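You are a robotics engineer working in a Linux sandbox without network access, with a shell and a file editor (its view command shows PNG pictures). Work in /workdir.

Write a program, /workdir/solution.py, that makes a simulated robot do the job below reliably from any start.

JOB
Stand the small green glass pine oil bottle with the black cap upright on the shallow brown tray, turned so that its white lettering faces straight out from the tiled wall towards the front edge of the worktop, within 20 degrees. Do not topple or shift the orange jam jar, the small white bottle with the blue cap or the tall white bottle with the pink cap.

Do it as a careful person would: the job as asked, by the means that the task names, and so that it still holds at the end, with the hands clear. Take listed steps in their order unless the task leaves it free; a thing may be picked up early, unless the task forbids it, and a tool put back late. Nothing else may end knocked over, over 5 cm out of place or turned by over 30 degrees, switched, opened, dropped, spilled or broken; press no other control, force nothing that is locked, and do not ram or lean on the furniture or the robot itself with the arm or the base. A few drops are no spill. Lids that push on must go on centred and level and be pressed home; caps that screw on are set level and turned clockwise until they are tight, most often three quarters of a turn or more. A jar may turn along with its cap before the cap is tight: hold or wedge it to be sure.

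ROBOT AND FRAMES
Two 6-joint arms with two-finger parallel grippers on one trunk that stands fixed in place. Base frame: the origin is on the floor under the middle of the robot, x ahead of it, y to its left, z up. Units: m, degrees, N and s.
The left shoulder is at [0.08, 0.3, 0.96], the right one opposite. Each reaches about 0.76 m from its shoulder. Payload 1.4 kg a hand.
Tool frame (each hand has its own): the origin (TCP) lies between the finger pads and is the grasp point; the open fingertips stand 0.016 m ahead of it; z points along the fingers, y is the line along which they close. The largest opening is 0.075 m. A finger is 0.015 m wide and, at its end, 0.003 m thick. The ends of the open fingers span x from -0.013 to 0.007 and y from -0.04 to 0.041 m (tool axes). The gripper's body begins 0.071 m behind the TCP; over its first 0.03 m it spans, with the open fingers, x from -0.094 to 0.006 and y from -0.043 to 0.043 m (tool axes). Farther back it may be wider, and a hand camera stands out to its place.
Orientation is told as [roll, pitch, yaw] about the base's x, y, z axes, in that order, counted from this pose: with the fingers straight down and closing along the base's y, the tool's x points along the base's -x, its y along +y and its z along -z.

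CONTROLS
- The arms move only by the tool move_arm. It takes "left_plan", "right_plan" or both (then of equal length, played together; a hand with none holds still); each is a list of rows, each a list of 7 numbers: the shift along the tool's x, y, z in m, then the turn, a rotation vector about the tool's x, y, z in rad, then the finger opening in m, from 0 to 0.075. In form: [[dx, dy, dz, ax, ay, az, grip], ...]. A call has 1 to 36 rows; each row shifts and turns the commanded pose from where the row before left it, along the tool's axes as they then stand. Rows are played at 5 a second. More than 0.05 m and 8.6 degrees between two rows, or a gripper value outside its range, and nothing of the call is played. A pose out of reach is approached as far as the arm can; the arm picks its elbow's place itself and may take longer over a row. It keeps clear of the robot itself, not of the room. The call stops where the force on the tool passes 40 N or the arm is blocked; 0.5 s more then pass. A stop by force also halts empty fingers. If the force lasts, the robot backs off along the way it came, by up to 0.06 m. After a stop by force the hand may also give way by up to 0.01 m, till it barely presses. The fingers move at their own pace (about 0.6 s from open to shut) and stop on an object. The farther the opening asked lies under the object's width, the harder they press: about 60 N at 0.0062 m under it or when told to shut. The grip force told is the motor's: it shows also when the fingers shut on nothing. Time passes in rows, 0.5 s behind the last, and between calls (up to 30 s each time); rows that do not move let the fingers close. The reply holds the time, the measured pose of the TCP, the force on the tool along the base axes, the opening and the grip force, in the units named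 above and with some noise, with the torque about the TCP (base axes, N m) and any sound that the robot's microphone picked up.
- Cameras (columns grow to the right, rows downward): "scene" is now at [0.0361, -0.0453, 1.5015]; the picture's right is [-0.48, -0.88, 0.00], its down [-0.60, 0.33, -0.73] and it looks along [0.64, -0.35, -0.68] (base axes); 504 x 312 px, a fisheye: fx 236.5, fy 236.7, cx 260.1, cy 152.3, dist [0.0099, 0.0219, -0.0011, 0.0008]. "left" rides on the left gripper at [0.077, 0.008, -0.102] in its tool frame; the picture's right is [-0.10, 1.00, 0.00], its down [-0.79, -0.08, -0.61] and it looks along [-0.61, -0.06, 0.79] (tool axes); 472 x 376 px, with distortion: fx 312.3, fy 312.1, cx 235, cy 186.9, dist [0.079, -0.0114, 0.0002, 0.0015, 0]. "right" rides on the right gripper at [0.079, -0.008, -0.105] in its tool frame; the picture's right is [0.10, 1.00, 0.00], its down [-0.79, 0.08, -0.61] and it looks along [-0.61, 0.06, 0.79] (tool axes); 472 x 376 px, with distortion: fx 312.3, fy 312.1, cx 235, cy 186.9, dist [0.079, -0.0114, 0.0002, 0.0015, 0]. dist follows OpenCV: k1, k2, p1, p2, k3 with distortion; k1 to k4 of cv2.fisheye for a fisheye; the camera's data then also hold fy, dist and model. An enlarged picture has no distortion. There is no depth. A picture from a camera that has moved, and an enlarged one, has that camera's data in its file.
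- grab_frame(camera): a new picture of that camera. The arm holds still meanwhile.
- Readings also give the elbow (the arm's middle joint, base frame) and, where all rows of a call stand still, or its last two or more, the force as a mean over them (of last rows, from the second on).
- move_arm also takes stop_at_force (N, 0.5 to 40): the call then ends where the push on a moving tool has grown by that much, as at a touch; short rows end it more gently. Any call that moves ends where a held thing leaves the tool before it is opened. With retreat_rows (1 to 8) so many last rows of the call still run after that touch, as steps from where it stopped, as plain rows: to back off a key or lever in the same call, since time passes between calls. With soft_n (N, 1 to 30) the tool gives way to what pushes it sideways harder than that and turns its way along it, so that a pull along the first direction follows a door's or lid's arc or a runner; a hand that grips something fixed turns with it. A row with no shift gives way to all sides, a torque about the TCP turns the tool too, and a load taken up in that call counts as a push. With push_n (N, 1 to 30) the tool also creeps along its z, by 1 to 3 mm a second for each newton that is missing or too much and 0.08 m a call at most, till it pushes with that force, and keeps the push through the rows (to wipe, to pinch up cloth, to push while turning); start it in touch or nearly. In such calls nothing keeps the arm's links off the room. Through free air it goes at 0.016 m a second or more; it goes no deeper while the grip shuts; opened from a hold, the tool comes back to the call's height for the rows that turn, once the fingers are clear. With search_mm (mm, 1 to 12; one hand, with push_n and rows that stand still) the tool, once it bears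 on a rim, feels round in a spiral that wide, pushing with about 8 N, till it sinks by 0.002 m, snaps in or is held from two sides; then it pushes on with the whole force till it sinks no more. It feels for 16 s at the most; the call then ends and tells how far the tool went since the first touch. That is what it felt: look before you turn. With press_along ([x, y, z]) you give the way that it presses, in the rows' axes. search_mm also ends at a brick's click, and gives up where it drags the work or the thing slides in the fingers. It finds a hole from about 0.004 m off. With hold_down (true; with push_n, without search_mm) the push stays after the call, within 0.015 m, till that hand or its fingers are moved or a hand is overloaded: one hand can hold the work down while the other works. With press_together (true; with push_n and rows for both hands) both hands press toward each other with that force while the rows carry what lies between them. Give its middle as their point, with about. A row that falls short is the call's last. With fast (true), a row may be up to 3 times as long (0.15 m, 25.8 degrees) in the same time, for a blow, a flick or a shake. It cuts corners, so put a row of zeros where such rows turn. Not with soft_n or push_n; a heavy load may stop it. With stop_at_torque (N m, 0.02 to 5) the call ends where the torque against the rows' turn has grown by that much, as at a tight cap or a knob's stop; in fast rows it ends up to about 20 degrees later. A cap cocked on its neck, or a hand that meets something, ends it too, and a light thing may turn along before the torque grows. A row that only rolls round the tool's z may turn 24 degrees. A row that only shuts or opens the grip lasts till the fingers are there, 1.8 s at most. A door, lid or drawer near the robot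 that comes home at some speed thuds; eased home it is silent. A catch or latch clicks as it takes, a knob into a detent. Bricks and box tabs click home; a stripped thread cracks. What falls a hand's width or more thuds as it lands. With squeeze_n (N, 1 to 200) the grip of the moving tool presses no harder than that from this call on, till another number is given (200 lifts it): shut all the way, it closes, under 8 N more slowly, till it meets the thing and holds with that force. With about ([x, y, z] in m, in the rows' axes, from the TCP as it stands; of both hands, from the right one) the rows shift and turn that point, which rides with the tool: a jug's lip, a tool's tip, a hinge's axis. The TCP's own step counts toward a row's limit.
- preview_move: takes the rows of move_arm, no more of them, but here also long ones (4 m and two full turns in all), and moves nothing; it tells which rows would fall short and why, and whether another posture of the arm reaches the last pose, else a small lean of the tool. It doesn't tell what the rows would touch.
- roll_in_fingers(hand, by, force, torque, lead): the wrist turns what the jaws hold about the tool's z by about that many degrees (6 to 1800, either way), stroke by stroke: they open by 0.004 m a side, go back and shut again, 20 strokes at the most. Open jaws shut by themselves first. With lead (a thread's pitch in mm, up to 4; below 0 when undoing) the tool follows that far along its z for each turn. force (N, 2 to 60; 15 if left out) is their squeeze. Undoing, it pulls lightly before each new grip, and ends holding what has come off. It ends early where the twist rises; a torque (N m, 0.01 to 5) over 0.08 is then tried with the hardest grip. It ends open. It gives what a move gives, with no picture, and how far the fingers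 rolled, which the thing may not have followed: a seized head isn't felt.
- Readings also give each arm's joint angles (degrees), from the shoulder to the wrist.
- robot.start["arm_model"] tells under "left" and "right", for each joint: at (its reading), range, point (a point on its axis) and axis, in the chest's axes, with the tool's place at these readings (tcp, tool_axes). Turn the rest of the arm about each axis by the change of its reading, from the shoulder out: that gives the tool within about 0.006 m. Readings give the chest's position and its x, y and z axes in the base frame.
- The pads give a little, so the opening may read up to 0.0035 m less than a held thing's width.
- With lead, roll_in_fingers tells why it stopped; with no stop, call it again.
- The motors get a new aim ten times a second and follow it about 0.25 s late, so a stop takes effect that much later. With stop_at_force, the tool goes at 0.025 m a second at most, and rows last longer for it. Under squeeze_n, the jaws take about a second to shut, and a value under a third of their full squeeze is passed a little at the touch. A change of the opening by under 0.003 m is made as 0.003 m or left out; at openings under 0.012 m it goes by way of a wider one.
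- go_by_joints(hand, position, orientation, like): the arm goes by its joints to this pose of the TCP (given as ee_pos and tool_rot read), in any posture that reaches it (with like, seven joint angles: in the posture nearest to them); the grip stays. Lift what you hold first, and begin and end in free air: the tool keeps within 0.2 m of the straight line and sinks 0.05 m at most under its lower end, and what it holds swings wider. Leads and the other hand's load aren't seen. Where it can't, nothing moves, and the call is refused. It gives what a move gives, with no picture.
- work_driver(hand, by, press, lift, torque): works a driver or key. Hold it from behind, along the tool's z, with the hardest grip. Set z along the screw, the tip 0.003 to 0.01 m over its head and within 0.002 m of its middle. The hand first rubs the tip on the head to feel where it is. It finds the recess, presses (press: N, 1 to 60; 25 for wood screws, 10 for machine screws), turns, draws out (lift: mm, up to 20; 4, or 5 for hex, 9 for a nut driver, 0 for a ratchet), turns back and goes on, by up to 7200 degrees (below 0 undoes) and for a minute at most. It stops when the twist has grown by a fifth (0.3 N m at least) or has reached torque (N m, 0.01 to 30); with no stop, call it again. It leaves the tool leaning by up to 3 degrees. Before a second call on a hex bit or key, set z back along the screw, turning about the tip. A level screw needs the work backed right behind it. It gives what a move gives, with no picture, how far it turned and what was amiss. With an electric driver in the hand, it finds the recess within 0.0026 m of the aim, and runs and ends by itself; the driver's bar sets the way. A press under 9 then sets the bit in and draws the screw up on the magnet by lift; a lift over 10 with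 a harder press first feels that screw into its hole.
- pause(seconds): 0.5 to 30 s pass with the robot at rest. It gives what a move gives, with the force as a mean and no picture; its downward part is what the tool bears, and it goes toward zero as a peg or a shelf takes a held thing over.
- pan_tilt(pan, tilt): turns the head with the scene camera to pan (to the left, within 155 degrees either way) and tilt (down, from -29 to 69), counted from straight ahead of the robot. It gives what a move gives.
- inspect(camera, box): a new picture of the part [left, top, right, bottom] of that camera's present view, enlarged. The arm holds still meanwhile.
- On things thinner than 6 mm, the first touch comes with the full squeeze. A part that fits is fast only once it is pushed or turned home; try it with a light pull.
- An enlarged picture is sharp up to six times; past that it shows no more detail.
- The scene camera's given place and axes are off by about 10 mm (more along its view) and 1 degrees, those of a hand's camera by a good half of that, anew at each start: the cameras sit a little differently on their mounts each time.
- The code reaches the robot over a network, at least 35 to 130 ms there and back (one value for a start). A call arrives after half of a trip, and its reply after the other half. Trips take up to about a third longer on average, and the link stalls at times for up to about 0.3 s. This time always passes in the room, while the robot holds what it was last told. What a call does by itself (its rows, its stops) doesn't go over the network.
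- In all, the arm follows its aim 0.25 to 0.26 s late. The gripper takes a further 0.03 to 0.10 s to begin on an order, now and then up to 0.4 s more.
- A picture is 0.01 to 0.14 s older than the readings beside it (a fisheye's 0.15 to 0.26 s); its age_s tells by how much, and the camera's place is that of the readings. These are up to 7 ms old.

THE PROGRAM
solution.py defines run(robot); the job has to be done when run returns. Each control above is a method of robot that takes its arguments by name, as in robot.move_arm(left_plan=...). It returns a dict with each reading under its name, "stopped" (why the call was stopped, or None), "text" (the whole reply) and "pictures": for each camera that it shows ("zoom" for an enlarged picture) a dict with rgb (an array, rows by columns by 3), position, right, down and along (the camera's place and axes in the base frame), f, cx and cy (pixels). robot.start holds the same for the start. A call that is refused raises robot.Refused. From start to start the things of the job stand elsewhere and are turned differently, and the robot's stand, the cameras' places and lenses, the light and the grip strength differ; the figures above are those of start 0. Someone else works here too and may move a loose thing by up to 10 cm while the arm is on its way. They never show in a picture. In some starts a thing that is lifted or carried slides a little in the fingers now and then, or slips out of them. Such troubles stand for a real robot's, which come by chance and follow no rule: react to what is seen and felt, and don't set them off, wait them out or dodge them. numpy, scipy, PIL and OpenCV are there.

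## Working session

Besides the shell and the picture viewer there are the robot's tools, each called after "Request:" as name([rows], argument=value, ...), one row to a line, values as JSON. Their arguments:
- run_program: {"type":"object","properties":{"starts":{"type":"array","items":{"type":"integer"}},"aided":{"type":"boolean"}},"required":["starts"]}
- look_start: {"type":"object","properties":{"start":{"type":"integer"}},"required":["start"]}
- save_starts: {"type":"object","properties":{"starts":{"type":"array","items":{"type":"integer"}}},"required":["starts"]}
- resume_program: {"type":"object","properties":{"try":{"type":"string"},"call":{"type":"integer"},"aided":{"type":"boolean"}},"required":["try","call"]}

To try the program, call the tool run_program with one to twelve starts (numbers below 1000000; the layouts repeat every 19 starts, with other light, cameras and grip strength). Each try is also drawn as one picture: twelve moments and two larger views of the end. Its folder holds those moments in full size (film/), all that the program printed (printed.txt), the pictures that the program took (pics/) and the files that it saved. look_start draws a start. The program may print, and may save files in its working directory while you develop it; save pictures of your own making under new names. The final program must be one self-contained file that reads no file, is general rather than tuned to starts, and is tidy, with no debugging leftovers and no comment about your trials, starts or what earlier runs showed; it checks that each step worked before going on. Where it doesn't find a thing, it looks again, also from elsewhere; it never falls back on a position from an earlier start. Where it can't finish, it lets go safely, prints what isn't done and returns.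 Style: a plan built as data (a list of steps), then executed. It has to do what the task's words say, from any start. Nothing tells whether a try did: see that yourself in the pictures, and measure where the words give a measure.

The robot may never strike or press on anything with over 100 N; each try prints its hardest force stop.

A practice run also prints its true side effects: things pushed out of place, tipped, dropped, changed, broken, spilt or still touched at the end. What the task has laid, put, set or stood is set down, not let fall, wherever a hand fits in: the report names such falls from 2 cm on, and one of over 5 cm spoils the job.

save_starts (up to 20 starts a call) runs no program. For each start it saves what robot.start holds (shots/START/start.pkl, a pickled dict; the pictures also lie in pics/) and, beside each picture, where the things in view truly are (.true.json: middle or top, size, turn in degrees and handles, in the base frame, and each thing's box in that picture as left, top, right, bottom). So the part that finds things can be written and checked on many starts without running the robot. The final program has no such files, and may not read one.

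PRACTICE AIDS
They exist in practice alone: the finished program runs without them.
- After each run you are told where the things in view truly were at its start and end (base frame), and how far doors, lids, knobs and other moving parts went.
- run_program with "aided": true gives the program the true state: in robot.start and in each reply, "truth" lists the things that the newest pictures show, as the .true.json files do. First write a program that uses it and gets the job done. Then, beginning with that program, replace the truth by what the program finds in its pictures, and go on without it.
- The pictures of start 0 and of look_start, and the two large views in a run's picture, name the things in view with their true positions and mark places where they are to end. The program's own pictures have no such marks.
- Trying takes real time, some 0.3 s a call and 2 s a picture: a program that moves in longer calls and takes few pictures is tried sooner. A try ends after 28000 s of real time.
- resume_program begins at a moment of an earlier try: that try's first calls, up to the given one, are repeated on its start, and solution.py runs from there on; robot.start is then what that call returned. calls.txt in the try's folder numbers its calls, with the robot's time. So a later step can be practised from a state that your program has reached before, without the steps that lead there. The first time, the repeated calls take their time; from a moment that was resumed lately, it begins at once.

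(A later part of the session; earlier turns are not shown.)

View /workdir/runs/038_start125/film.png

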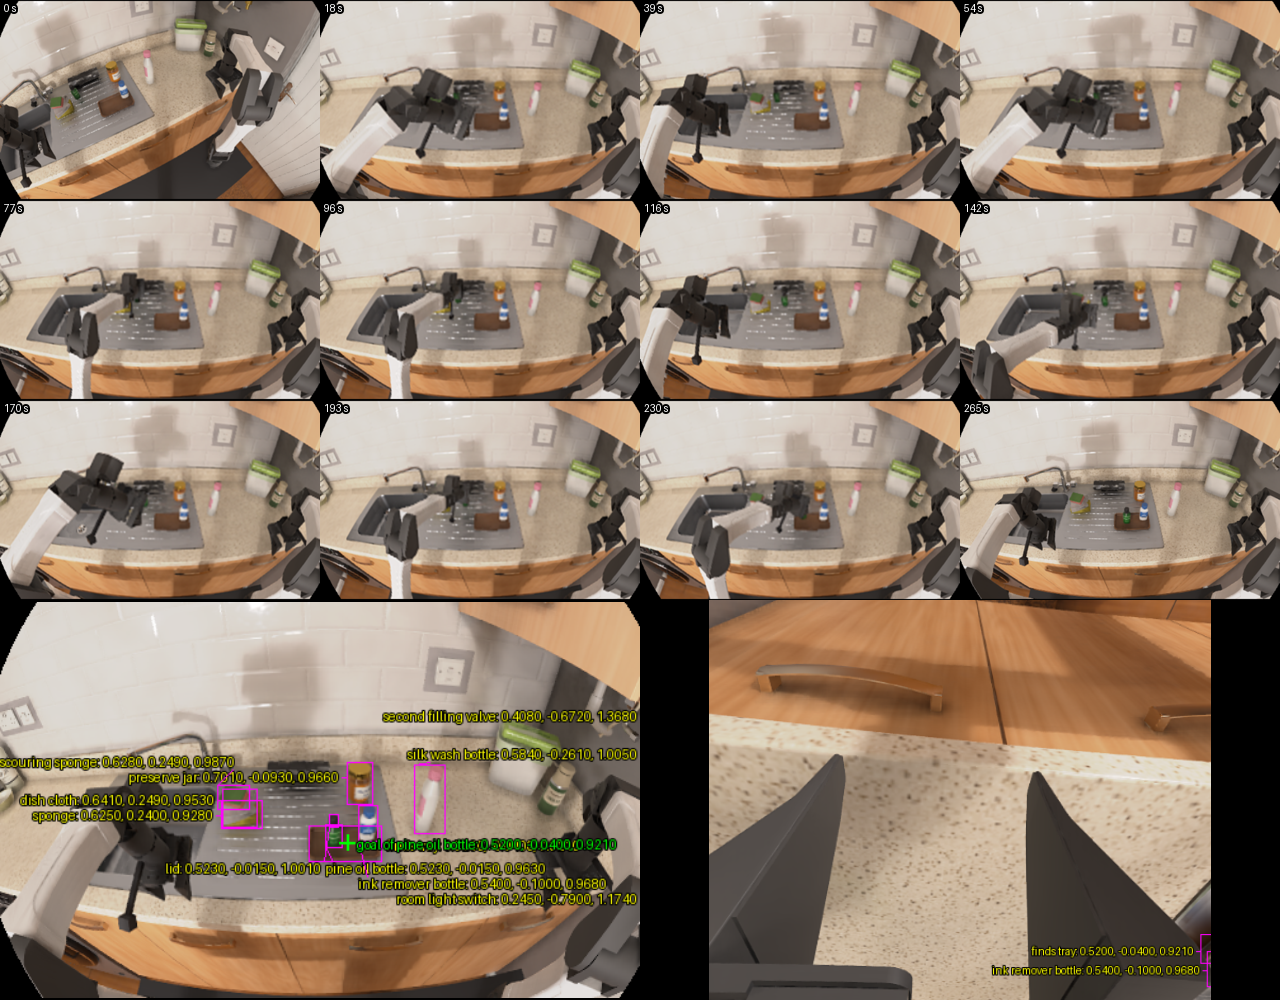

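```bash
cd /workdir && for s in 125 126 129; do echo == $s; ls runs/038_start$s; ls runs/038_start$s/pics | grep -v json | tr '\n' ' '; echo; cat runs/038_start$s/printed.txt; done; sed -n 1,150p runs/038_start125/calls.txt | cut -c1-130
```

```text
== 125
calls.txt
film
film.png
pics
printed.txt
solution.py
000_left.png 000_right.png 000_scene.png 002_zoom.png 003_zoom.png 004_zoom.png 010_zoom.png 014_zoom.png 019_zoom.png 028_zoom.png 029_zoom.png 030_zoom.png 036_zoom.png 041_zoom.png 044_zoom.png 046_zoom.png 051_zoom.png 055_zoom.png 059_zoom.png 061_zoom.png 062_zoom.png 064_zoom.png 067_zoom.png 080_zoom.png 081_zoom.png 082_zoom.png 087_zoom.png 092_zoom.png 101_zoom.png 102_zoom.png 103_zoom.png 108_zoom.png 113_zoom.png 116_zoom.png 118_zoom.png 120_zoom.png 124_zoom.png 128_zoom.png 130_zoom.png 131_zoom.png 134_zoom.png 136_zoom.png 138_zoom.png 141_zoom.png 143_zoom.png 145_zoom.png 147_zoom.png 150_zoom.png 152_zoom.png 154_zoom.png 156_zoom.png 157_zoom.png 159_zoom.png 173_zoom.png 174_zoom.png 175_zoom.png 
Could not hover before the bottle: the bottle seems to have moved.
Could not carry the bottle over the tray and turn it: the left arm was stopped: stopped in row 9 (left hand): the held thing left the tool; the commanded pose is now the measured one.
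Could not hover before the bottle: the bottle seems to have moved.
Done: the bottle stands on the tray with its lettering facing out from the wall.
== 126
calls.txt
film
film.png
pics
printed.txt
solution.py
000_left.png 000_right.png 000_scene.png 002_zoom.png 003_zoom.png 004_zoom.png 010_zoom.png 014_zoom.png 019_zoom.png 022_zoom.png 024_zoom.png 027_zoom.png 030_zoom.png 034_zoom.png 036_zoom.png 037_zoom.png 054_zoom.png 055_zoom.png 056_zoom.png 062_zoom.png 067_zoom.png 070_zoom.png 072_zoom.png 075_zoom.png 078_zoom.png 084_zoom.png 087_zoom.png 088_zoom.png 090_zoom.png 092_zoom.png 095_zoom.png 097_zoom.png 099_zoom.png 102_zoom.png 104_zoom.png 106_zoom.png 109_zoom.png 111_zoom.png 113_zoom.png 116_zoom.png 118_zoom.png 120_zoom.png 121_zoom.png 123_zoom.png 137_zoom.png 138_zoom.png 139_zoom.png 
Could not carry the bottle over the tray and turn it: the left arm was stopped: stopped in row 6 (left hand): the held thing left the tool; the commanded pose is now the measured one.
Done: the bottle stands on the tray with its lettering facing out from the wall.
== 129
calls.txt
film
film.png
pics
printed.txt
solution.py
000_left.png 000_right.png 000_scene.png 002_zoom.png 003_zoom.png 004_zoom.png 010_zoom.png 014_zoom.png 019_zoom.png 022_zoom.png 024_zoom.png 027_zoom.png 030_zoom.png 034_zoom.png 036_zoom.png 037_zoom.png 040_zoom.png 053_zoom.png 054_zoom.png 055_zoom.png 061_zoom.png 066_zoom.png 069_zoom.png 071_zoom.png 074_zoom.png 077_zoom.png 081_zoom.png 083_zoom.png 084_zoom.png 087_zoom.png 089_zoom.png 091_zoom.png 094_zoom.png 096_zoom.png 099_zoom.png 101_zoom.png 103_zoom.png 106_zoom.png 108_zoom.png 110_zoom.png 113_zoom.png 115_zoom.png 116_zoom.png 118_zoom.png 135_zoom.png 136_zoom.png 137_zoom.png 
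Could not carry the bottle over the tray and turn it: the left arm was stopped: stopped in row 11 (left hand): the held thing left the tool; the commanded pose is now the measured one.
Done: the bottle stands on the tray with its lettering facing out from the wall.
1 1.4 s pan_tilt
2 1.5 s inspect
3 2.1 s inspect
4 2.6 s inspect
5 6.8 s move_arm
6 9.0 s move_arm
7 12.4 s move_arm
8 12.5 s inspect
9 16.2 s move_arm
10 18.0 s move_arm
11 18.1 s inspect
12 21.9 s move_arm
13 25.8 s move_arm
14 28.4 s move_arm
15 28.5 s inspect
16 30.1 s move_arm
17 32.8 s move_arm
18 35.2 s move_arm
19 39.2 s move_arm
20 41.5 s move_arm
21 42.6 s pan_tilt
22 42.7 s inspect
23 42.9 s inspect
24 43.3 s inspect
25 48.6 s move_arm
26 51.8 s move_arm
27 53.7 s move_arm
28 53.8 s inspect
29 57.6 s move_arm
30 61.4 s move_arm
31 64.0 s move_arm
32 64.1 s inspect
33 68.6 s move_arm
34 68.7 s inspect
35 72.4 s move_arm
36 72.5 s inspect
37 77.1 s move_arm
38 78.7 s move_arm
39 80.5 s move_arm
40 80.6 s inspect
41 83.9 s move_arm
42 85.1 s move_arm
43 85.2 s inspect
44 88.2 s move_arm
45 90.4 s move_arm
46 90.5 s inspect
47 92.2 s pan_tilt
48 92.3 s inspect
49 92.5 s inspect
50 95.4 s move_arm
51 95.5 s inspect
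52 99.1 s move_arm
53 99.2 s inspect
54 102.3 s move_arm
55 103.9 s move_arm
56 105.6 s move_arm
57 107.0 s move_arm
58 109.6 s move_arm
59 112.0 s move_arm
60 116.2 s move_arm
61 118.4 s move_arm
62 119.5 s pan_tilt
63 119.6 s inspect
64 119.8 s inspect
65 120.2 s inspect
66 125.5 s move_arm
67 129.3 s move_arm
68 131.1 s move_arm
69 131.2 s inspect
70 135.1 s move_arm
71 138.1 s move_arm
72 140.7 s move_arm
73 140.8 s inspect
74 142.5 s move_arm
75 145.1 s move_arm
76 147.3 s move_arm
77 151.3 s move_arm
78 153.5 s move_arm
79 154.6 s pan_tilt
80 154.7 s inspect
81 154.9 s inspect
82 155.3 s inspect
83 160.4 s move_arm
84 164.1 s move_arm
85 165.9 s move_arm
86 166.0 s inspect
87 169.7 s move_arm
88 172.7 s move_arm
89 175.3 s move_arm
90 175.4 s inspect
91 180.6 s move_arm
92 180.7 s inspect
93 184.8 s move_arm
94 184.9 s inspect
95 189.7 s move_arm
96 189.8 s inspect
97 193.0 s move_arm
98 194.2 s move_arm
99 194.3 s inspect
100 197.3 s move_arm
101 199.5 s move_arm
102 201.3 s move_arm
103 201.4 s inspect
104 203.1 s pan_tilt
105 203.2 s inspect
106 203.3 s inspect
107 206.8 s move_arm
108 206.9 s inspect
109 210.2 s move_arm
110 210.3 s inspect
111 213.6 s move_arm
112 213.6 s inspect
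113 216.8 s move_arm
114 216.9 s inspect
115 220.1 s move_arm
116 220.2 s inspect
117 223.4 s move_arm
118 223.5 s inspect
119 226.7 s move_arm
120 226.8 s inspect
121 230.2 s move_arm
122 230.3 s inspect
123 233.9 s move_arm
124 234.0 s inspect
125 236.8 s move_arm
126 236.9 s inspect
127 238.6 s pan_tilt
128 238.7 s inspect
129 238.8 s inspect
130 240.8 s move_arm
131 240.9 s inspect
132 243.2 s move_arm
133 244.8 s move_arm
134 246.4 s move_arm
135 248.0 s move_arm
136 249.6 s move_arm
137 251.0 s move_arm
138 253.6 s move_arm
139 256.2 s move_arm
140 261.3 s move_arm
141 263.5 s move_arm
142 264.6 s pan_tilt
143 264.7 s inspect
144 264.8 s inspect
145 265.2 s inspect
```

```bash
cd /workdir && python - <<'E'
from PIL import Image, ImageDraw
import glob
def sheet(items, out, w=320, h=250, cols=4):
    rows=(len(items)+cols-1)//cols
    S=Image.new('RGB',(w*cols,h*rows))
    for i,(p,l) in enumerate(items):
        im=Image.open(p).convert('RGB'); im.thumbnail((w,h))
        ImageDraw.Draw(im).text((3,3),l,fill=(255,255,0))
        S.paste(im,((i%cols)*w,(i//cols)*h))
    S.save(out)
sheet([(sorted(glob.glob(f'runs/038_start{s}/pics/*zoom.png'))[-1],str(s)) for s in range(122,134)],'my/final_038.png',h=300)
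it=[(125,4),(125,19),(125,30),(125,67),(125,82),(125,92),(125,103),(126,34),(126,56),(129,40),(129,55)]
sheet([(f'runs/038_start{s}/pics/{n:03d}_zoom.png',f'{s}:{n}') for s,n in it],'my/slips_038.png',h=300)
E
```

```text
(no output)
```

View /workdir/my/final_038.png

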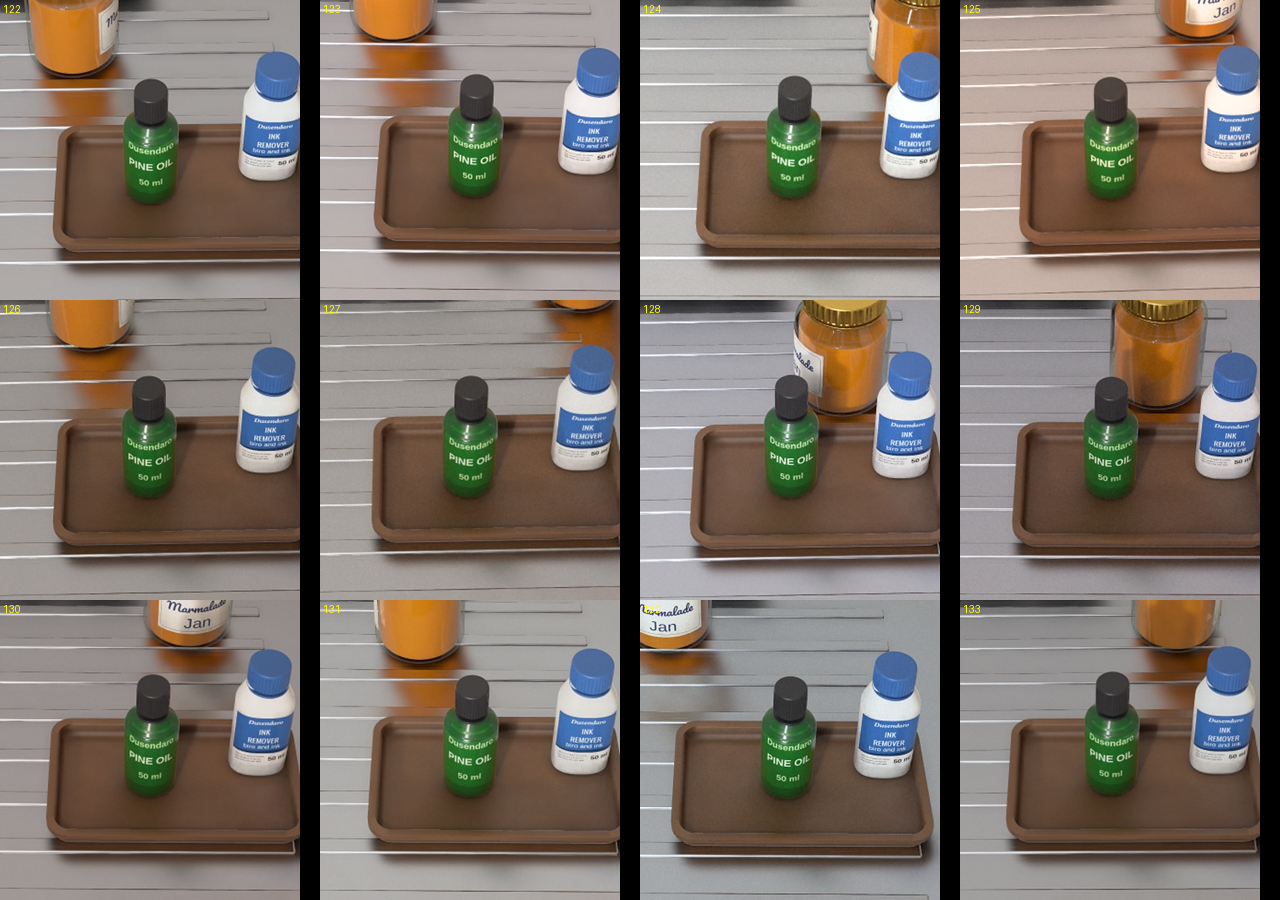

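View /workdir/my/slips_038.png

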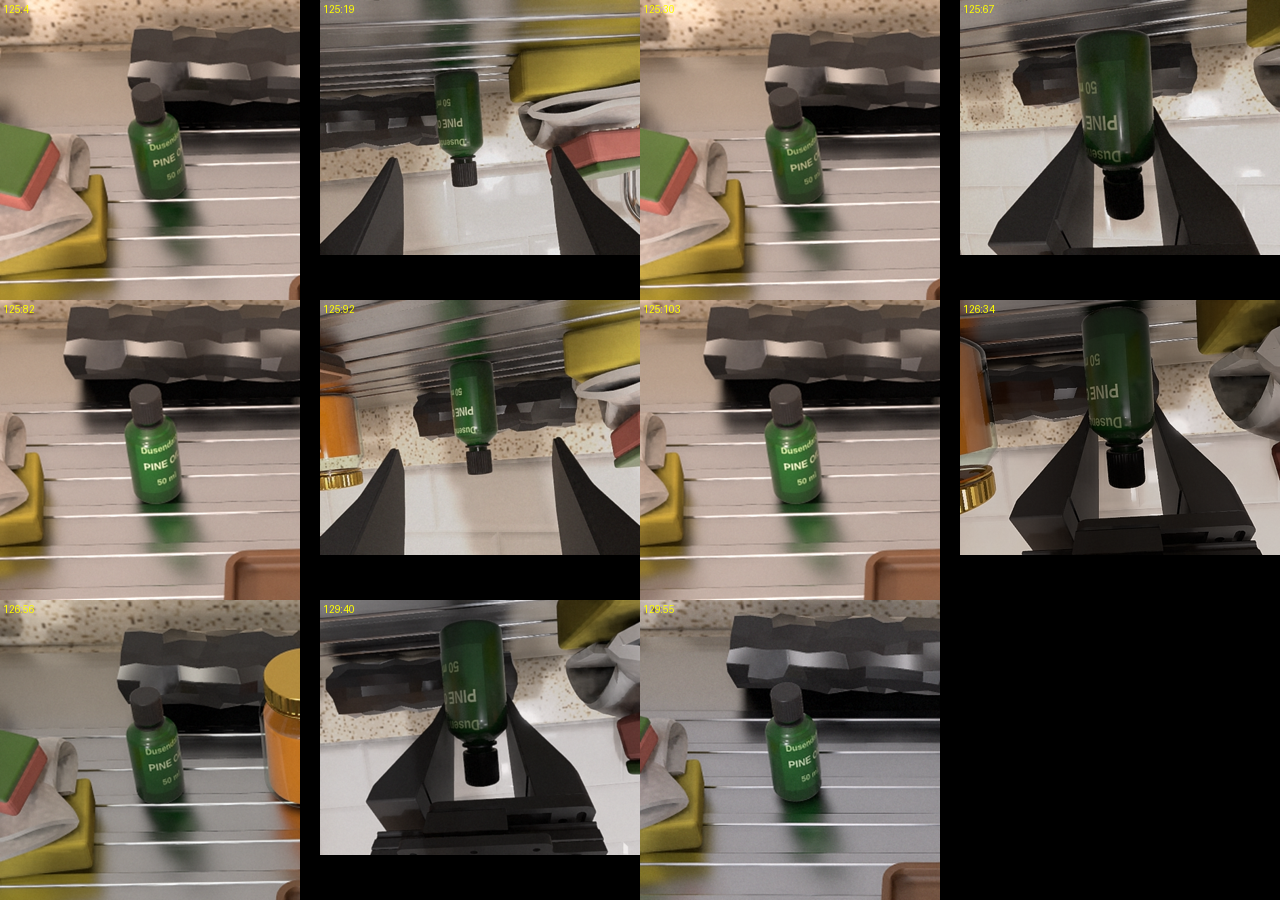

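Request:
run_program(starts=[134,135,136,137,138,139,140,141,142,143,144,145])

```text
start 134: the program ran to its end; ended at 191 s after 106 calls; force stops 0; side effects: none; picture: runs/039_start134/film.png
truly, at the start (base frame, m): pine oil bottle middle [0.68, 0.15, 0.959], turned -40.0 degrees; finds tray middle [0.52, -0.04, 0.921], turned -90.0 degrees; ink remover bottle middle [0.54, -0.1, 0.968], turned -90.0 degrees; preserve jar middle [0.672, -0.003, 0.966], turned -45.0 degrees; silk wash bottle middle [0.577, -0.256, 1.005], turned 31.0 degrees; scouring sponge middle [0.628, 0.249, 0.987]; sponge middle [0.625, 0.24, 0.928]; dish cloth middle [0.641, 0.249, 0.953], its own corners [[0.64, 0.297, 0.946], [0.634, 0.291, 0.947], [0.569, 0.276, 0.941], [0.585, 0.281, 0.95]], 38% lying open; room light switch middle [0.245, -0.79, 1.174], turned to 10.0 degrees (shut -10.0, open 10.0); lid middle [0.68, 0.15, 0.997], turned -40.0 degrees; second filling valve middle [0.408, -0.672, 1.368], turned to -0.0 degrees (shut 0.0, open 90.0)
truly, at the end (base frame, m): pine oil bottle middle [0.527, -0.016, 0.963], turned -90.0 degrees; finds tray middle [0.52, -0.04, 0.921], turned -90.0 degrees; ink remover bottle middle [0.54, -0.1, 0.968], turned -90.0 degrees; preserve jar middle [0.672, -0.003, 0.966], turned -45.0 degrees; silk wash bottle middle [0.577, -0.256, 1.005], turned 31.0 degrees; scouring sponge middle [0.628, 0.249, 0.987]; sponge middle [0.625, 0.24, 0.928]; dish cloth middle [0.641, 0.249, 0.953], its own corners [[0.64, 0.297, 0.946], [0.634, 0.291, 0.947], [0.569, 0.276, 0.941], [0.585, 0.281, 0.95]], 38% lying open; room light switch middle [0.245, -0.79, 1.174], turned to 10.0 degrees (shut -10.0, open 10.0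); lid middle [0.527, -0.016, 1.001], turned -90.0 degrees; second filling valve middle [0.408, -0.672, 1.368], turned to -0.0 degrees (shut 0.0, open 90.0)
truly, parts that move: room light switch turns from -10 (shut) to 10 (open) degrees: 10 at the start, 10 to 10 on the way, 10 at the end; second filling valve turns from 0 (shut) to 90 (open) degrees: -0 at the start, -0 to -0 on the way, -0 at the end; tap spout turns from -37 (shut) to 20 (open) degrees: -37 at the start, -37 to -37 on the way, -37 at the end; cold tap turns from 0 (shut) to 90 (open) degrees: 0 at the start, 0 to 0 on the way, 0 at the end; hot tap turns from 0 (shut) to 90 (open) degrees: -0 at the start, -0 to -0 on the way, -0 at the end
Could not lift: the left arm was stopped: stopped in row 7 (left hand): the held thing left the tool; the commanded pose is now the measured one.
Done: the bottle stands on the tray with its lettering facing out from the wall.

start 135: the program ran to its end; ended at 132 s after 76 calls; force stops 0; side effects: none; picture: runs/039_start135/film.png
truly, at the start (base frame, m): pine oil bottle middle [0.68, 0.15, 0.959], turned -40.0 degrees; finds tray middle [0.52, -0.04, 0.921], turned -90.0 degrees; ink remover bottle middle [0.54, -0.1, 0.968], turned -90.0 degrees; preserve jar middle [0.684, -0.023, 0.966], turned -1.0 degrees; silk wash bottle middle [0.583, -0.219, 1.005], turned -102.0 degrees; scouring sponge middle [0.628, 0.249, 0.987]; sponge middle [0.625, 0.24, 0.928]; dish cloth middle [0.641, 0.249, 0.953], its own corners [[0.64, 0.297, 0.946], [0.634, 0.291, 0.947], [0.569, 0.276, 0.941], [0.585, 0.281, 0.95]], 38% lying open; room light switch middle [0.245, -0.79, 1.174], turned to 10.0 degrees (shut -10.0, open 10.0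); lid middle [0.68, 0.15, 0.997], turned -40.0 degrees; second filling valve middle [0.408, -0.672, 1.368], turned to -0.0 degrees (shut 0.0, open 90.0)
truly, at the end (base frame, m): pine oil bottle middle [0.523, -0.025, 0.963], turned -93.0 degrees; finds tray middle [0.52, -0.04, 0.921], turned -90.0 degrees; ink remover bottle middle [0.54, -0.1, 0.968], turned -90.0 degrees; preserve jar middle [0.684, -0.023, 0.966], turned -1.0 degrees; silk wash bottle middle [0.583, -0.219, 1.005], turned -102.0 degrees; scouring sponge middle [0.628, 0.249, 0.987]; sponge middle [0.625, 0.24, 0.928]; dish cloth middle [0.641, 0.249, 0.953], its own corners [[0.64, 0.297, 0.946], [0.634, 0.291, 0.947], [0.569, 0.276, 0.941], [0.585, 0.281, 0.95]], 38% lying open; room light switch middle [0.245, -0.79, 1.174], turned to 10.0 degrees (shut -10.0, open 10.0); lid middle [0.523, -0.025, 1.001], turned -93.0 degrees; second filling valve middle [0.408, -0.672, 1.368], turned to -0.0 degrees (shut 0.0, open 90.0)
truly, parts that move: room light switch turns from -10 (shut) to 10 (open) degrees: 10 at the start, 10 to 10 on the way, 10 at the end; second filling valve turns from 0 (shut) to 90 (open) degrees: -0 at the start, -0 to -0 on the way, -0 at the end; tap spout turns from -37 (shut) to 20 (open) degrees: -37 at the start, -37 to -37 on the way, -37 at the end; cold tap turns from 0 (shut) to 90 (open) degrees: 0 at the start, 0 to 0 on the way, 0 at the end; hot tap turns from 0 (shut) to 90 (open) degrees: -0 at the start, -0 to -0 on the way, -0 at the end
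Done: the bottle stands on the tray with its lettering facing out from the wall.

start 136: the program ran to its end; ended at 132 s after 79 calls; force stops 0; side effects: none; picture: runs/039_start136/film.png
truly, at the start (base frame, m): pine oil bottle middle [0.68, 0.15, 0.959], turned -40.0 degrees; finds tray middle [0.52, -0.04, 0.921], turned -90.0 degrees; ink remover bottle middle [0.54, -0.1, 0.968], turned -90.0 degrees; preserve jar middle [0.682, -0.048, 0.966], turned 117.0 degrees; silk wash bottle middle [0.571, -0.24, 1.005], turned 38.0 degrees; scouring sponge middle [0.628, 0.249, 0.987]; sponge middle [0.625, 0.24, 0.928]; dish cloth middle [0.641, 0.249, 0.953], its own corners [[0.64, 0.297, 0.946], [0.634, 0.291, 0.947], [0.569, 0.276, 0.941], [0.585, 0.281, 0.95]], 38% lying open; room light switch middle [0.245, -0.79, 1.174], turned to 10.0 degrees (shut -10.0, open 10.0); lid middle [0.68, 0.15, 0.997], turned -40.0 degrees; second filling valve middle [0.408, -0.672, 1.368], turned to -0.0 degrees (shut 0.0, open 90.0)
truly, at the end (base frame, m): pine oil bottle middle [0.53, -0.024, 0.963], turned -90.0 degrees; finds tray middle [0.52, -0.04, 0.921], turned -90.0 degrees; ink remover bottle middle [0.54, -0.1, 0.968], turned -90.0 degrees; preserve jar middle [0.682, -0.048, 0.966], turned 117.0 degrees; silk wash bottle middle [0.571, -0.24, 1.005], turned 38.0 degrees; scouring sponge middle [0.628, 0.249, 0.987]; sponge middle [0.625, 0.24, 0.928]; dish cloth middle [0.641, 0.249, 0.953], its own corners [[0.64, 0.297, 0.946], [0.634, 0.291, 0.947], [0.569, 0.276, 0.941], [0.585, 0.281, 0.95]], 38% lying open; room light switch middle [0.245, -0.79, 1.174], turned to 10.0 degrees (shut -10.0, open 10.0); lid middle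 [0.53, -0.024, 1.001], turned -90.0 degrees; second filling valve middle [0.408, -0.672, 1.368], turned to -0.0 degrees (shut 0.0, open 90.0)
truly, parts that move: room light switch turns from -10 (shut) to 10 (open) degrees: 10 at the start, 10 to 10 on the way, 10 at the end; second filling valve turns from 0 (shut) to 90 (open) degrees: -0 at the start, -0 to -0 on the way, -0 at the end; tap spout turns from -37 (shut) to 20 (open) degrees: -37 at the start, -37 to -37 on the way, -37 at the end; cold tap turns from 0 (shut) to 90 (open) degrees: 0 at the start, 0 to 0 on the way, 0 at the end; hot tap turns from 0 (shut) to 90 (open) degrees: -0 at the start, -0 to -0 on the way, -0 at the end
Done: the bottle stands on the tray with its lettering facing out from the wall.

start 137: the program ran to its end; ended at 134 s after 77 calls; force stops 0; side effects: none; picture: runs/039_start137/film.png
truly, at the start (base frame, m): pine oil bottle middle [0.68, 0.15, 0.959], turned -40.0 degrees; finds tray middle [0.52, -0.04, 0.921], turned -90.0 degrees; ink remover bottle middle [0.54, -0.1, 0.968], turned -90.0 degrees; preserve jar middle [0.636, -0.069, 0.966], turned 139.0 degrees; silk wash bottle middle [0.561, -0.288, 1.005], turned 146.0 degrees; scouring sponge middle [0.628, 0.249, 0.987]; sponge middle [0.625, 0.24, 0.928]; dish cloth middle [0.641, 0.249, 0.953], its own corners [[0.64, 0.297, 0.946], [0.634, 0.291, 0.947], [0.569, 0.276, 0.941], [0.585, 0.281, 0.95]], 38% lying open
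truly, at the end (base frame, m): pine oil bottle middle [0.524, -0.02, 0.963], turned -91.0 degrees; finds tray middle [0.52, -0.04, 0.921], turned -90.0 degrees; ink remover bottle middle [0.54, -0.1, 0.968], turned -90.0 degrees; preserve jar middle [0.636, -0.069, 0.966], turned 139.0 degrees; silk wash bottle middle [0.561, -0.288, 1.005], turned 146.0 degrees; scouring sponge middle [0.628, 0.249, 0.987]; sponge middle [0.625, 0.24, 0.928]; dish cloth middle [0.641, 0.249, 0.953], its own corners [[0.64, 0.297, 0.946], [0.634, 0.291, 0.947], [0.569, 0.276, 0.941], [0.585, 0.281, 0.95]], 38% lying open; room light switch middle [0.245, -0.79, 1.174], turned to 10.0 degrees (shut -10.0, open 10.0); lid middle [0.524, -0.02, 1.001], turned -91.0 degrees; second filling valve middle [0.408, -0.672, 1.368], turned to -0.0 degrees (shut 0.0, open 90.0)
truly, parts that move: tap spout turns from -37 (shut) to 20 (open) degrees: -37 at the start, -37 to -37 on the way, -37 at the end; cold tap turns from 0 (shut) to 90 (open) degrees: 0 at the start, 0 to 0 on the way, 0 at the end; hot tap turns from 0 (shut) to 90 (open) degrees: -0 at the start, -0 to -0 on the way, -0 at the end; room light switch turns from -10 (shut) to 10 (open) degrees: 10 at the start, 10 to 10 on the way, 10 at the end; second filling valve turns from 0 (shut) to 90 (open) degrees: -0 at the start, -0 to -0 on the way, -0 at the end
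Done: the bottle stands on the tray with its lettering facing out from the wall.

start 138: the program ran to its end; ended at 128 s after 77 calls; force stops 0; side effects: none; picture: runs/039_start138/film.png
truly, at the start (base frame, m): pine oil bottle middle [0.68, 0.15, 0.959], turned -40.0 degrees; finds tray middle [0.52, -0.04, 0.921], turned -90.0 degrees; ink remover bottle middle [0.54, -0.1, 0.968], turned -90.0 degrees; preserve jar middle [0.683, -0.144, 0.966], turned 75.0 degrees; silk wash bottle middle [0.566, -0.321, 1.005], turned -158.0 degrees; scouring sponge middle [0.628, 0.249, 0.987]; sponge middle [0.625, 0.24, 0.928]; dish cloth middle [0.641, 0.249, 0.953], its own corners [[0.64, 0.297, 0.946], [0.634, 0.291, 0.947], [0.569, 0.276, 0.941], [0.585, 0.281, 0.95]], 38% lying open; lid middle [0.68, 0.15, 0.997], turned -40.0 degrees
truly, at the end (base frame, m): pine oil bottle middle [0.523, -0.021, 0.963], turned -91.0 degrees; finds tray middle [0.52, -0.04, 0.921], turned -90.0 degrees; ink remover bottle middle [0.54, -0.1, 0.968], turned -90.0 degrees; preserve jar middle [0.683, -0.144, 0.966], turned 75.0 degrees; silk wash bottle middle [0.566, -0.321, 1.005], turned -158.0 degrees; scouring sponge middle [0.628, 0.249, 0.987]; sponge middle [0.625, 0.24, 0.928]; dish cloth middle [0.641, 0.249, 0.953], its own corners [[0.64, 0.297, 0.946], [0.634, 0.291, 0.947], [0.569, 0.276, 0.941], [0.585, 0.281, 0.95]], 38% lying open; room light switch middle [0.245, -0.79, 1.174], turned to 10.0 degrees (shut -10.0, open 10.0); lid middle [0.523, -0.021, 1.001], turned -91.0 degrees; second filling valve middle [0.408, -0.672, 1.368], turned to -0.0 degrees (shut 0.0, open 90.0)
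truly, parts that move: tap spout turns from -37 (shut) to 20 (open) degrees: -37 at the start, -37 to -37 on the way, -37 at the end; cold tap turns from 0 (shut) to 90 (open) degrees: 0 at the start, 0 to 0 on the way, 0 at the end; hot tap turns from 0 (shut) to 90 (open) degrees: -0 at the start, -0 to -0 on the way, -0 at the end; room light switch turns from -10 (shut) to 10 (open) degrees: 10 at the start, 10 to 10 on the way, 10 at the end; second filling valve turns from 0 (shut) to 90 (open) degrees: -0 at the start, -0 to -0 on the way, -0 at the end
Done: the bottle stands on the tray with its lettering facing out from the wall.

start 139: the program ran to its end; ended at 124 s after 76 calls; force stops 0; side effects: none; picture: runs/039_start139/film.png
truly, at the start (base frame, m): pine oil bottle middle [0.68, 0.15, 0.959], turned -40.0 degrees; finds tray middle [0.52, -0.04, 0.921], turned -90.0 degrees; ink remover bottle middle [0.54, -0.1, 0.968], turned -90.0 degrees; preserve jar middle [0.708, -0.127, 0.966], turned -159.0 degrees; silk wash bottle middle [0.581, -0.239, 1.005], turned 126.0 degrees; scouring sponge middle [0.628, 0.249, 0.987]; sponge middle [0.625, 0.24, 0.928]; dish cloth middle [0.641, 0.249, 0.953], its own corners [[0.64, 0.297, 0.946], [0.634, 0.291, 0.947], [0.569, 0.276, 0.941], [0.585, 0.281, 0.95]], 38% lying open; lid middle [0.68, 0.15, 0.997], turned -40.0 degrees
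truly, at the end (base frame, m): pine oil bottle middle [0.524, -0.022, 0.963], turned -92.0 degrees; finds tray middle [0.52, -0.04, 0.921], turned -90.0 degrees; ink remover bottle middle [0.54, -0.1, 0.968], turned -90.0 degrees; preserve jar middle [0.708, -0.127, 0.966], turned -159.0 degrees; silk wash bottle middle [0.581, -0.239, 1.005], turned 126.0 degrees; scouring sponge middle [0.628, 0.249, 0.988]; sponge middle [0.625, 0.24, 0.928]; dish cloth middle [0.641, 0.249, 0.953], its own corners [[0.64, 0.297, 0.946], [0.634, 0.291, 0.947], [0.569, 0.276, 0.941], [0.585, 0.281, 0.95]], 38% lying open; lid middle [0.524, -0.022, 1.001], turned -92.0 degrees; second filling valve middle [0.408, -0.672, 1.368], turned to -0.0 degrees (shut 0.0, open 90.0)
truly, parts that move: tap spout turns from -37 (shut) to 20 (open) degrees: -37 at the start, -37 to -37 on the way, -37 at the end; cold tap turns from 0 (shut) to 90 (open) degrees: 0 at the start, 0 to 0 on the way, 0 at the end; hot tap turns from 0 (shut) to 90 (open) degrees: -0 at the start, -0 to -0 on the way, -0 at the end; second filling valve turns from 0 (shut) to 90 (open) degrees: -0 at the start, -0 to -0 on the way, -0 at the end
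Done: the bottle stands on the tray with its lettering facing out from the wall.

start 140: the program ran to its end; ended at 126 s after 77 calls; force stops 0; side effects: none; picture: runs/039_start140/film.png
truly, at the start (base frame, m): pine oil bottle middle [0.68, 0.15, 0.959], turned -40.0 degrees; finds tray middle [0.52, -0.04, 0.921], turned -90.0 degrees; ink remover bottle middle [0.54, -0.1, 0.968], turned -90.0 degrees; preserve jar middle [0.659, -0.131, 0.966], turned -97.0 degrees; silk wash bottle middle [0.582, -0.288, 1.005], turned -60.0 degrees; scouring sponge middle [0.628, 0.249, 0.987]; sponge middle [0.625, 0.24, 0.928]; room light switch middle [0.245, -0.79, 1.174], turned to 10.0 degrees (shut -10.0, open 10.0); dish cloth middle [0.641, 0.249, 0.953], its own corners [[0.64, 0.297, 0.946], [0.634, 0.291, 0.947], [0.569, 0.276, 0.941], [0.585, 0.281, 0.95]], 38% lying open; lid middle [0.68, 0.15, 0.997], turned -40.0 degrees; second filling valve middle [0.408, -0.672, 1.368], turned to -0.0 degrees (shut 0.0, open 90.0)
truly, at the end (base frame, m): pine oil bottle middle [0.525, -0.022, 0.963], turned -91.0 degrees; finds tray middle [0.52, -0.04, 0.921], turned -90.0 degrees; ink remover bottle middle [0.54, -0.1, 0.968], turned -90.0 degrees; preserve jar middle [0.659, -0.131, 0.966], turned -97.0 degrees; silk wash bottle middle [0.582, -0.288, 1.005], turned -60.0 degrees; scouring sponge middle [0.628, 0.249, 0.987]; sponge middle [0.625, 0.24, 0.928]; dish cloth middle [0.641, 0.249, 0.953], its own corners [[0.64, 0.297, 0.946], [0.634, 0.291, 0.947], [0.569, 0.276, 0.941], [0.585, 0.281, 0.95]], 38% lying open; lid middle [0.525, -0.022, 1.001], turned -91.0 degrees; second filling valve middle [0.408, -0.672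, 1.368], turned to -0.0 degrees (shut 0.0, open 90.0)
truly, parts that move: room light switch turns from -10 (shut) to 10 (open) degrees: 10 at the start, 10 to 10 on the way, 10 at the end; second filling valve turns from 0 (shut) to 90 (open) degrees: -0 at the start, -0 to -0 on the way, -0 at the end; tap spout turns from -37 (shut) to 20 (open) degrees: -37 at the start, -37 to -37 on the way, -37 at the end; cold tap turns from 0 (shut) to 90 (open) degrees: 0 at the start, 0 to 0 on the way, 0 at the end; hot tap turns from 0 (shut) to 90 (open) degrees: -0 at the start, -0 to -0 on the way, -0 at the end
Done: the bottle stands on the tray with its lettering facing out from the wall.

start 141: the program ran to its end; ended at 124 s after 75 calls; force stops 0; side effects: none; picture: runs/039_start141/film.png
truly, at the start (base frame, m): pine oil bottle middle [0.68, 0.15, 0.959], turned -40.0 degrees; finds tray middle [0.52, -0.04, 0.921], turned -90.0 degrees; ink remover bottle middle [0.54, -0.1, 0.968], turned -90.0 degrees; preserve jar middle [0.669, 0.041, 0.966], turned -1.0 degrees; silk wash bottle middle [0.558, -0.221, 1.005], turned 172.0 degrees; scouring sponge middle [0.628, 0.249, 0.987]; sponge middle [0.625, 0.24, 0.928]; dish cloth middle [0.641, 0.249, 0.953], its own corners [[0.64, 0.297, 0.946], [0.634, 0.291, 0.947], [0.569, 0.276, 0.941], [0.585, 0.281, 0.95]], 38% lying open; lid middle [0.68, 0.15, 0.997], turned -40.0 degrees
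truly, at the end (base frame, m): pine oil bottle middle [0.525, -0.019, 0.963], turned -92.0 degrees; finds tray middle [0.52, -0.04, 0.921], turned -90.0 degrees; ink remover bottle middle [0.54, -0.1, 0.968], turned -90.0 degrees; preserve jar middle [0.669, 0.041, 0.966], turned -1.0 degrees; silk wash bottle middle [0.558, -0.221, 1.005], turned 172.0 degrees; scouring sponge middle [0.628, 0.249, 0.987]; sponge middle [0.625, 0.24, 0.928]; dish cloth middle [0.641, 0.249, 0.953], its own corners [[0.64, 0.297, 0.946], [0.634, 0.291, 0.947], [0.569, 0.276, 0.941], [0.585, 0.281, 0.95]], 38% lying open; room light switch middle [0.245, -0.79, 1.174], turned to 10.0 degrees (shut -10.0, open 10.0); lid middle [0.525, -0.019, 1.001], turned -92.0 degrees; second filling valve middle [0.408, -0.672, 1.368], turned to -0.0 degrees (shut 0.0, open 90.0)
truly, parts that move: tap spout turns from -37 (shut) to 20 (open) degrees: -37 at the start, -37 to -37 on the way, -37 at the end; cold tap turns from 0 (shut) to 90 (open) degrees: 0 at the start, 0 to 0 on the way, 0 at the end; hot tap turns from 0 (shut) to 90 (open) degrees: -0 at the start, -0 to -0 on the way, -0 at the end; room light switch turns from -10 (shut) to 10 (open) degrees: 10 at the start, 10 to 10 on the way, 10 at the end; second filling valve turns from 0 (shut) to 90 (open) degrees: -0 at the start, -0 to -0 on the way, -0 at the end
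Done: the bottle stands on the tray with its lettering facing out from the wall.

start 142: the program ran to its end; ended at 126 s after 76 calls; force stops 0; side effects: none; picture: runs/039_start142/film.png
truly, at the start (base frame, m): pine oil bottle middle [0.68, 0.15, 0.959], turned -40.0 degrees; finds tray middle [0.52, -0.04, 0.921], turned -90.0 degrees; ink remover bottle middle [0.54, -0.1, 0.968], turned -90.0 degrees; preserve jar middle [0.697, 0.045, 0.966], turned 91.0 degrees; silk wash bottle middle [0.551, -0.312, 1.005], turned -139.0 degrees; scouring sponge middle [0.628, 0.249, 0.987]; sponge middle [0.625, 0.24, 0.928]; dish cloth middle [0.641, 0.249, 0.953], its own corners [[0.64, 0.297, 0.946], [0.634, 0.291, 0.947], [0.569, 0.276, 0.941], [0.585, 0.281, 0.95]], 38% lying open; room light switch middle [0.245, -0.79, 1.174], turned to 10.0 degrees (shut -10.0, open 10.0); lid middle [0.68, 0.15, 0.997], turned -40.0 degrees; second filling valve middle [0.408, -0.672, 1.368], turned to -0.0 degrees (shut 0.0, open 90.0)
truly, at the end (base frame, m): pine oil bottle middle [0.527, -0.021, 0.963], turned -91.0 degrees; finds tray middle [0.52, -0.04, 0.921], turned -90.0 degrees; ink remover bottle middle [0.54, -0.1, 0.968], turned -90.0 degrees; preserve jar middle [0.697, 0.045, 0.966], turned 91.0 degrees; silk wash bottle middle [0.551, -0.312, 1.005], turned -139.0 degrees; scouring sponge middle [0.628, 0.249, 0.987]; sponge middle [0.625, 0.24, 0.928]; dish cloth middle [0.641, 0.249, 0.953], its own corners [[0.64, 0.297, 0.946], [0.634, 0.291, 0.947], [0.569, 0.276, 0.941], [0.585, 0.281, 0.95]], 38% lying open; lid middle [0.527, -0.021, 1.001], turned -91.0 degrees; second filling valve middle [0.408, -0.672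, 1.368], turned to -0.0 degrees (shut 0.0, open 90.0)
truly, parts that move: room light switch turns from -10 (shut) to 10 (open) degrees: 10 at the start, 10 to 10 on the way, 10 at the end; second filling valve turns from 0 (shut) to 90 (open) degrees: -0 at the start, -0 to -0 on the way, -0 at the end; tap spout turns from -37 (shut) to 20 (open) degrees: -37 at the start, -37 to -37 on the way, -37 at the end; cold tap turns from 0 (shut) to 90 (open) degrees: 0 at the start, 0 to 0 on the way, 0 at the end; hot tap turns from 0 (shut) to 90 (open) degrees: -0 at the start, -0 to -0 on the way, -0 at the end
Done: the bottle stands on the tray with its lettering facing out from the wall.

start 143: the program ran to its end; ended at 134 s after 78 calls; force stops 0; side effects: none; picture: runs/039_start143/film.png
truly, at the start (base frame, m): pine oil bottle middle [0.68, 0.15, 0.959], turned -40.0 degrees; finds tray middle [0.52, -0.04, 0.921], turned -90.0 degrees; ink remover bottle middle [0.54, -0.1, 0.968], turned -90.0 degrees; preserve jar middle [0.645, -0.114, 0.966], turned 155.0 degrees; silk wash bottle middle [0.588, -0.297, 1.005], turned -152.0 degrees; scouring sponge middle [0.628, 0.249, 0.987]; sponge middle [0.625, 0.24, 0.928]; dish cloth middle [0.641, 0.249, 0.953], its own corners [[0.64, 0.297, 0.946], [0.634, 0.291, 0.947], [0.569, 0.276, 0.941], [0.585, 0.281, 0.95]], 38% lying open; lid middle [0.68, 0.15, 0.997], turned -40.0 degrees
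truly, at the end (base frame, m): pine oil bottle middle [0.524, -0.021, 0.963], turned -90.0 degrees; finds tray middle [0.52, -0.04, 0.921], turned -90.0 degrees; ink remover bottle middle [0.54, -0.1, 0.968], turned -90.0 degrees; preserve jar middle [0.645, -0.114, 0.966], turned 155.0 degrees; silk wash bottle middle [0.588, -0.297, 1.005], turned -152.0 degrees; scouring sponge middle [0.628, 0.249, 0.987]; sponge middle [0.625, 0.24, 0.928]; dish cloth middle [0.641, 0.249, 0.953], its own corners [[0.64, 0.297, 0.946], [0.634, 0.291, 0.947], [0.569, 0.276, 0.941], [0.585, 0.281, 0.95]], 38% lying open; room light switch middle [0.245, -0.79, 1.174], turned to 10.0 degrees (shut -10.0, open 10.0); lid middle [0.524, -0.021, 1.001], turned -90.0 degrees; second filling valve middle [0.408, -0.672, 1.368], turned to -0.0 degrees (shut 0.0, open 90.0)
truly, parts that move: tap spout turns from -37 (shut) to 20 (open) degrees: -37 at the start, -37 to -37 on the way, -37 at the end; cold tap turns from 0 (shut) to 90 (open) degrees: 0 at the start, 0 to 0 on the way, 0 at the end; hot tap turns from 0 (shut) to 90 (open) degrees: -0 at the start, -0 to -0 on the way, -0 at the end; room light switch turns from -10 (shut) to 10 (open) degrees: 10 at the start, 10 to 10 on the way, 10 at the end; second filling valve turns from 0 (shut) to 90 (open) degrees: -0 at the start, -0 to -0 on the way, -0 at the end
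Done: the bottle stands on the tray with its lettering facing out from the wall.

start 144: the program ran to its end; ended at 164 s after 92 calls; force stops 0; side effects: none; picture: runs/039_start144/film.png
truly, at the start (base frame, m): pine oil bottle middle [0.68, 0.15, 0.959], turned -40.0 degrees; finds tray middle [0.52, -0.04, 0.921], turned -90.0 degrees; ink remover bottle middle [0.54, -0.1, 0.968], turned -90.0 degrees; preserve jar middle [0.701, -0.093, 0.966], turned -60.0 degrees; silk wash bottle middle [0.584, -0.261, 1.005], turned 165.0 degrees; scouring sponge middle [0.628, 0.249, 0.987]; sponge middle [0.625, 0.24, 0.928]; dish cloth middle [0.641, 0.249, 0.953], its own corners [[0.64, 0.297, 0.946], [0.634, 0.291, 0.947], [0.569, 0.276, 0.941], [0.585, 0.281, 0.95]], 38% lying open; room light switch middle [0.245, -0.79, 1.174], turned to 10.0 degrees (shut -10.0, open 10.0); lid middle [0.68, 0.15, 0.997], turned -40.0 degrees; second filling valve middle [0.408, -0.672, 1.368], turned to -0.0 degrees (shut 0.0, open 90.0)
truly, at the end (base frame, m): pine oil bottle middle [0.52, -0.015, 0.963], turned -91.0 degrees; finds tray middle [0.52, -0.04, 0.921], turned -90.0 degrees; ink remover bottle middle [0.54, -0.1, 0.968], turned -90.0 degrees; preserve jar middle [0.701, -0.093, 0.966], turned -60.0 degrees; silk wash bottle middle [0.584, -0.261, 1.005], turned 165.0 degrees; scouring sponge middle [0.628, 0.249, 0.987]; sponge middle [0.625, 0.24, 0.928]; dish cloth middle [0.641, 0.249, 0.953], its own corners [[0.64, 0.297, 0.946], [0.634, 0.291, 0.947], [0.569, 0.276, 0.941], [0.585, 0.281, 0.95]], 38% lying open; lid middle [0.52, -0.015, 1.001], turned -91.0 degrees; second filling valve middle [0.408, -0.672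, 1.368], turned to -0.0 degrees (shut 0.0, open 90.0)
truly, parts that move: room light switch turns from -10 (shut) to 10 (open) degrees: 10 at the start, 10 to 10 on the way, 10 at the end; second filling valve turns from 0 (shut) to 90 (open) degrees: -0 at the start, -0 to -0 on the way, -0 at the end; tap spout turns from -37 (shut) to 20 (open) degrees: -37 at the start, -37 to -37 on the way, -37 at the end; cold tap turns from 0 (shut) to 90 (open) degrees: 0 at the start, 0 to 0 on the way, 0 at the end; hot tap turns from 0 (shut) to 90 (open) degrees: -0 at the start, -0 to -0 on the way, -0 at the end
Could not hover before the bottle: the bottle seems to have moved.
Done: the bottle stands on the tray with its lettering facing out from the wall.

start 145: the program ran to its end; ended at 130 s after 79 calls; force stops 0; side effects: none; picture: runs/039_start145/film.png
truly, at the start (base frame, m): pine oil bottle middle [0.68, 0.15, 0.959], turned -40.0 degrees; finds tray middle [0.52, -0.04, 0.921], turned -90.0 degrees; ink remover bottle middle [0.54, -0.1, 0.968], turned -90.0 degrees; preserve jar middle [0.689, 0.027, 0.966], turned 3.0 degrees; silk wash bottle middle [0.587, -0.263, 1.005], turned -121.0 degrees; scouring sponge middle [0.628, 0.249, 0.987]; sponge middle [0.625, 0.24, 0.928]; dish cloth middle [0.641, 0.249, 0.953], its own corners [[0.64, 0.297, 0.946], [0.634, 0.291, 0.947], [0.569, 0.276, 0.941], [0.585, 0.281, 0.95]], 38% lying open; room light switch middle [0.245, -0.79, 1.174], turned to 10.0 degrees (shut -10.0, open 10.0); lid middle [0.68, 0.15, 0.997], turned -40.0 degrees; second filling valve middle [0.408, -0.672, 1.368], turned to -0.0 degrees (shut 0.0, open 90.0)
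truly, at the end (base frame, m): pine oil bottle middle [0.524, -0.017, 0.963], turned -90.0 degrees; finds tray middle [0.52, -0.04, 0.921], turned -90.0 degrees; ink remover bottle middle [0.54, -0.1, 0.968], turned -90.0 degrees; preserve jar middle [0.689, 0.027, 0.966], turned 3.0 degrees; silk wash bottle middle [0.587, -0.263, 1.005], turned -121.0 degrees; scouring sponge middle [0.628, 0.249, 0.987]; sponge middle [0.625, 0.24, 0.928]; dish cloth middle [0.641, 0.249, 0.953], its own corners [[0.64, 0.297, 0.946], [0.634, 0.291, 0.947], [0.569, 0.276, 0.941], [0.585, 0.281, 0.95]], 38% lying open; room light switch middle [0.245, -0.79, 1.174], turned to 10.0 degrees (shut -10.0, open 10.0); lid middle [0.524, -0.017, 1.001], turned -90.0 degrees; second filling valve middle [0.408, -0.672, 1.368], turned to -0.0 degrees (shut 0.0, open 90.0)
truly, parts that move: room light switch turns from -10 (shut) to 10 (open) degrees: 10 at the start, 10 to 10 on the way, 10 at the end; second filling valve turns from 0 (shut) to 90 (open) degrees: -0 at the start, -0 to -0 on the way, -0 at the end; tap spout turns from -37 (shut) to 20 (open) degrees: -37 at the start, -37 to -37 on the way, -37 at the end; cold tap turns from 0 (shut) to 90 (open) degrees: 0 at the start, 0 to 0 on the way, 0 at the end; hot tap turns from 0 (shut) to 90 (open) degrees: -0 at the start, -0 to -0 on the way, -0 at the end
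Done: the bottle stands on the tray with its lettering facing out from the wall.
```

```bash
cd /workdir && md5sum solution.py runs/039_start145/solution.py runs/038_start122/solution.py && ls runs/039_start134/pics | grep -v json | tr '\n' ' ' && echo && ls runs/039_start144/pics | grep -v json | tr '\n' ' ' && python - <<'E'
from PIL import Image, ImageDraw
import glob
def sheet(items, out, w=300, h=300, cols=4):
    rows=(len(items)+cols-1)//cols
    S=Image.new('RGB',(w*cols,h*rows))
    for i,(p,l) in enumerate(items):
        im=Image.open(p).convert('RGB'); im.thumbnail((w,h))
        ImageDraw.Draw(im).text((3,3),l,fill=(255,255,0))
        S.paste(im,((i%cols)*w,(i//cols)*h))
    S.save(out)
items=[(sorted(glob.glob(f'runs/039_start{s}/pics/*zoom.png'))[-1],str(s)) for s in range(134,146)]
def second_survey(s):
    n=[int(p.split('/')[-1][:3]) for p in sorted(glob.glob(f'runs/039_start{s}/pics/*zoom.png'))]
    return [c for a,b,c in zip(n,n[1:],n[2:]) if b==a+1 and c==b+1]
for s in (134,144):
    for k in second_survey(s)[:2]:
        items.append((f'runs/039_start{s}/pics/{k:03d}_zoom.png',f'{s}:{k}'))
sheet(items,'my/final_039.png')
E
```

```text
4da8348d23e5c08d8f15445c36c51d2e  solution.py
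4da8348d23e5c08d8f15445c36c51d2e  runs/039_start145/solution.py
4da8348d23e5c08d8f15445c36c51d2e  runs/038_start122/solution.py
000_left.png 000_right.png 000_scene.png 002_zoom.png 003_zoom.png 004_zoom.png 010_zoom.png 014_zoom.png 019_zoom.png 022_zoom.png 024_zoom.png 027_zoom.png 030_zoom.png 045_zoom.png 046_zoom.png 047_zoom.png 053_zoom.png 058_zoom.png 061_zoom.png 063_zoom.png 066_zoom.png 069_zoom.png 073_zoom.png 075_zoom.png 076_zoom.png 080_zoom.png 082_zoom.png 085_zoom.png 087_zoom.png 089_zoom.png 092_zoom.png 094_zoom.png 096_zoom.png 099_zoom.png 101_zoom.png 103_zoom.png 106_zoom.png 108_zoom.png 110_zoom.png 111_zoom.png 113_zoom.png 128_zoom.png 129_zoom.png 130_zoom.png 
000_left.png 000_right.png 000_scene.png 002_zoom.png 003_zoom.png 004_zoom.png 010_zoom.png 014_zoom.png 019_zoom.png 028_zoom.png 029_zoom.png 030_zoom.png 036_zoom.png 041_zoom.png 044_zoom.png 046_zoom.png 049_zoom.png 052_zoom.png 056_zoom.png 058_zoom.png 059_zoom.png 062_zoom.png 064_zoom.png 067_zoom.png 069_zoom.png 072_zoom.png 074_zoom.png 077_zoom.png 079_zoom.png 082_zoom.png 084_zoom.png 087_zoom.png 089_zoom.png 092_zoom.png 094_zoom.png 095_zoom.png 097_zoom.png 112_zoom.png 113_zoom.png 114_zoom.png 
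```

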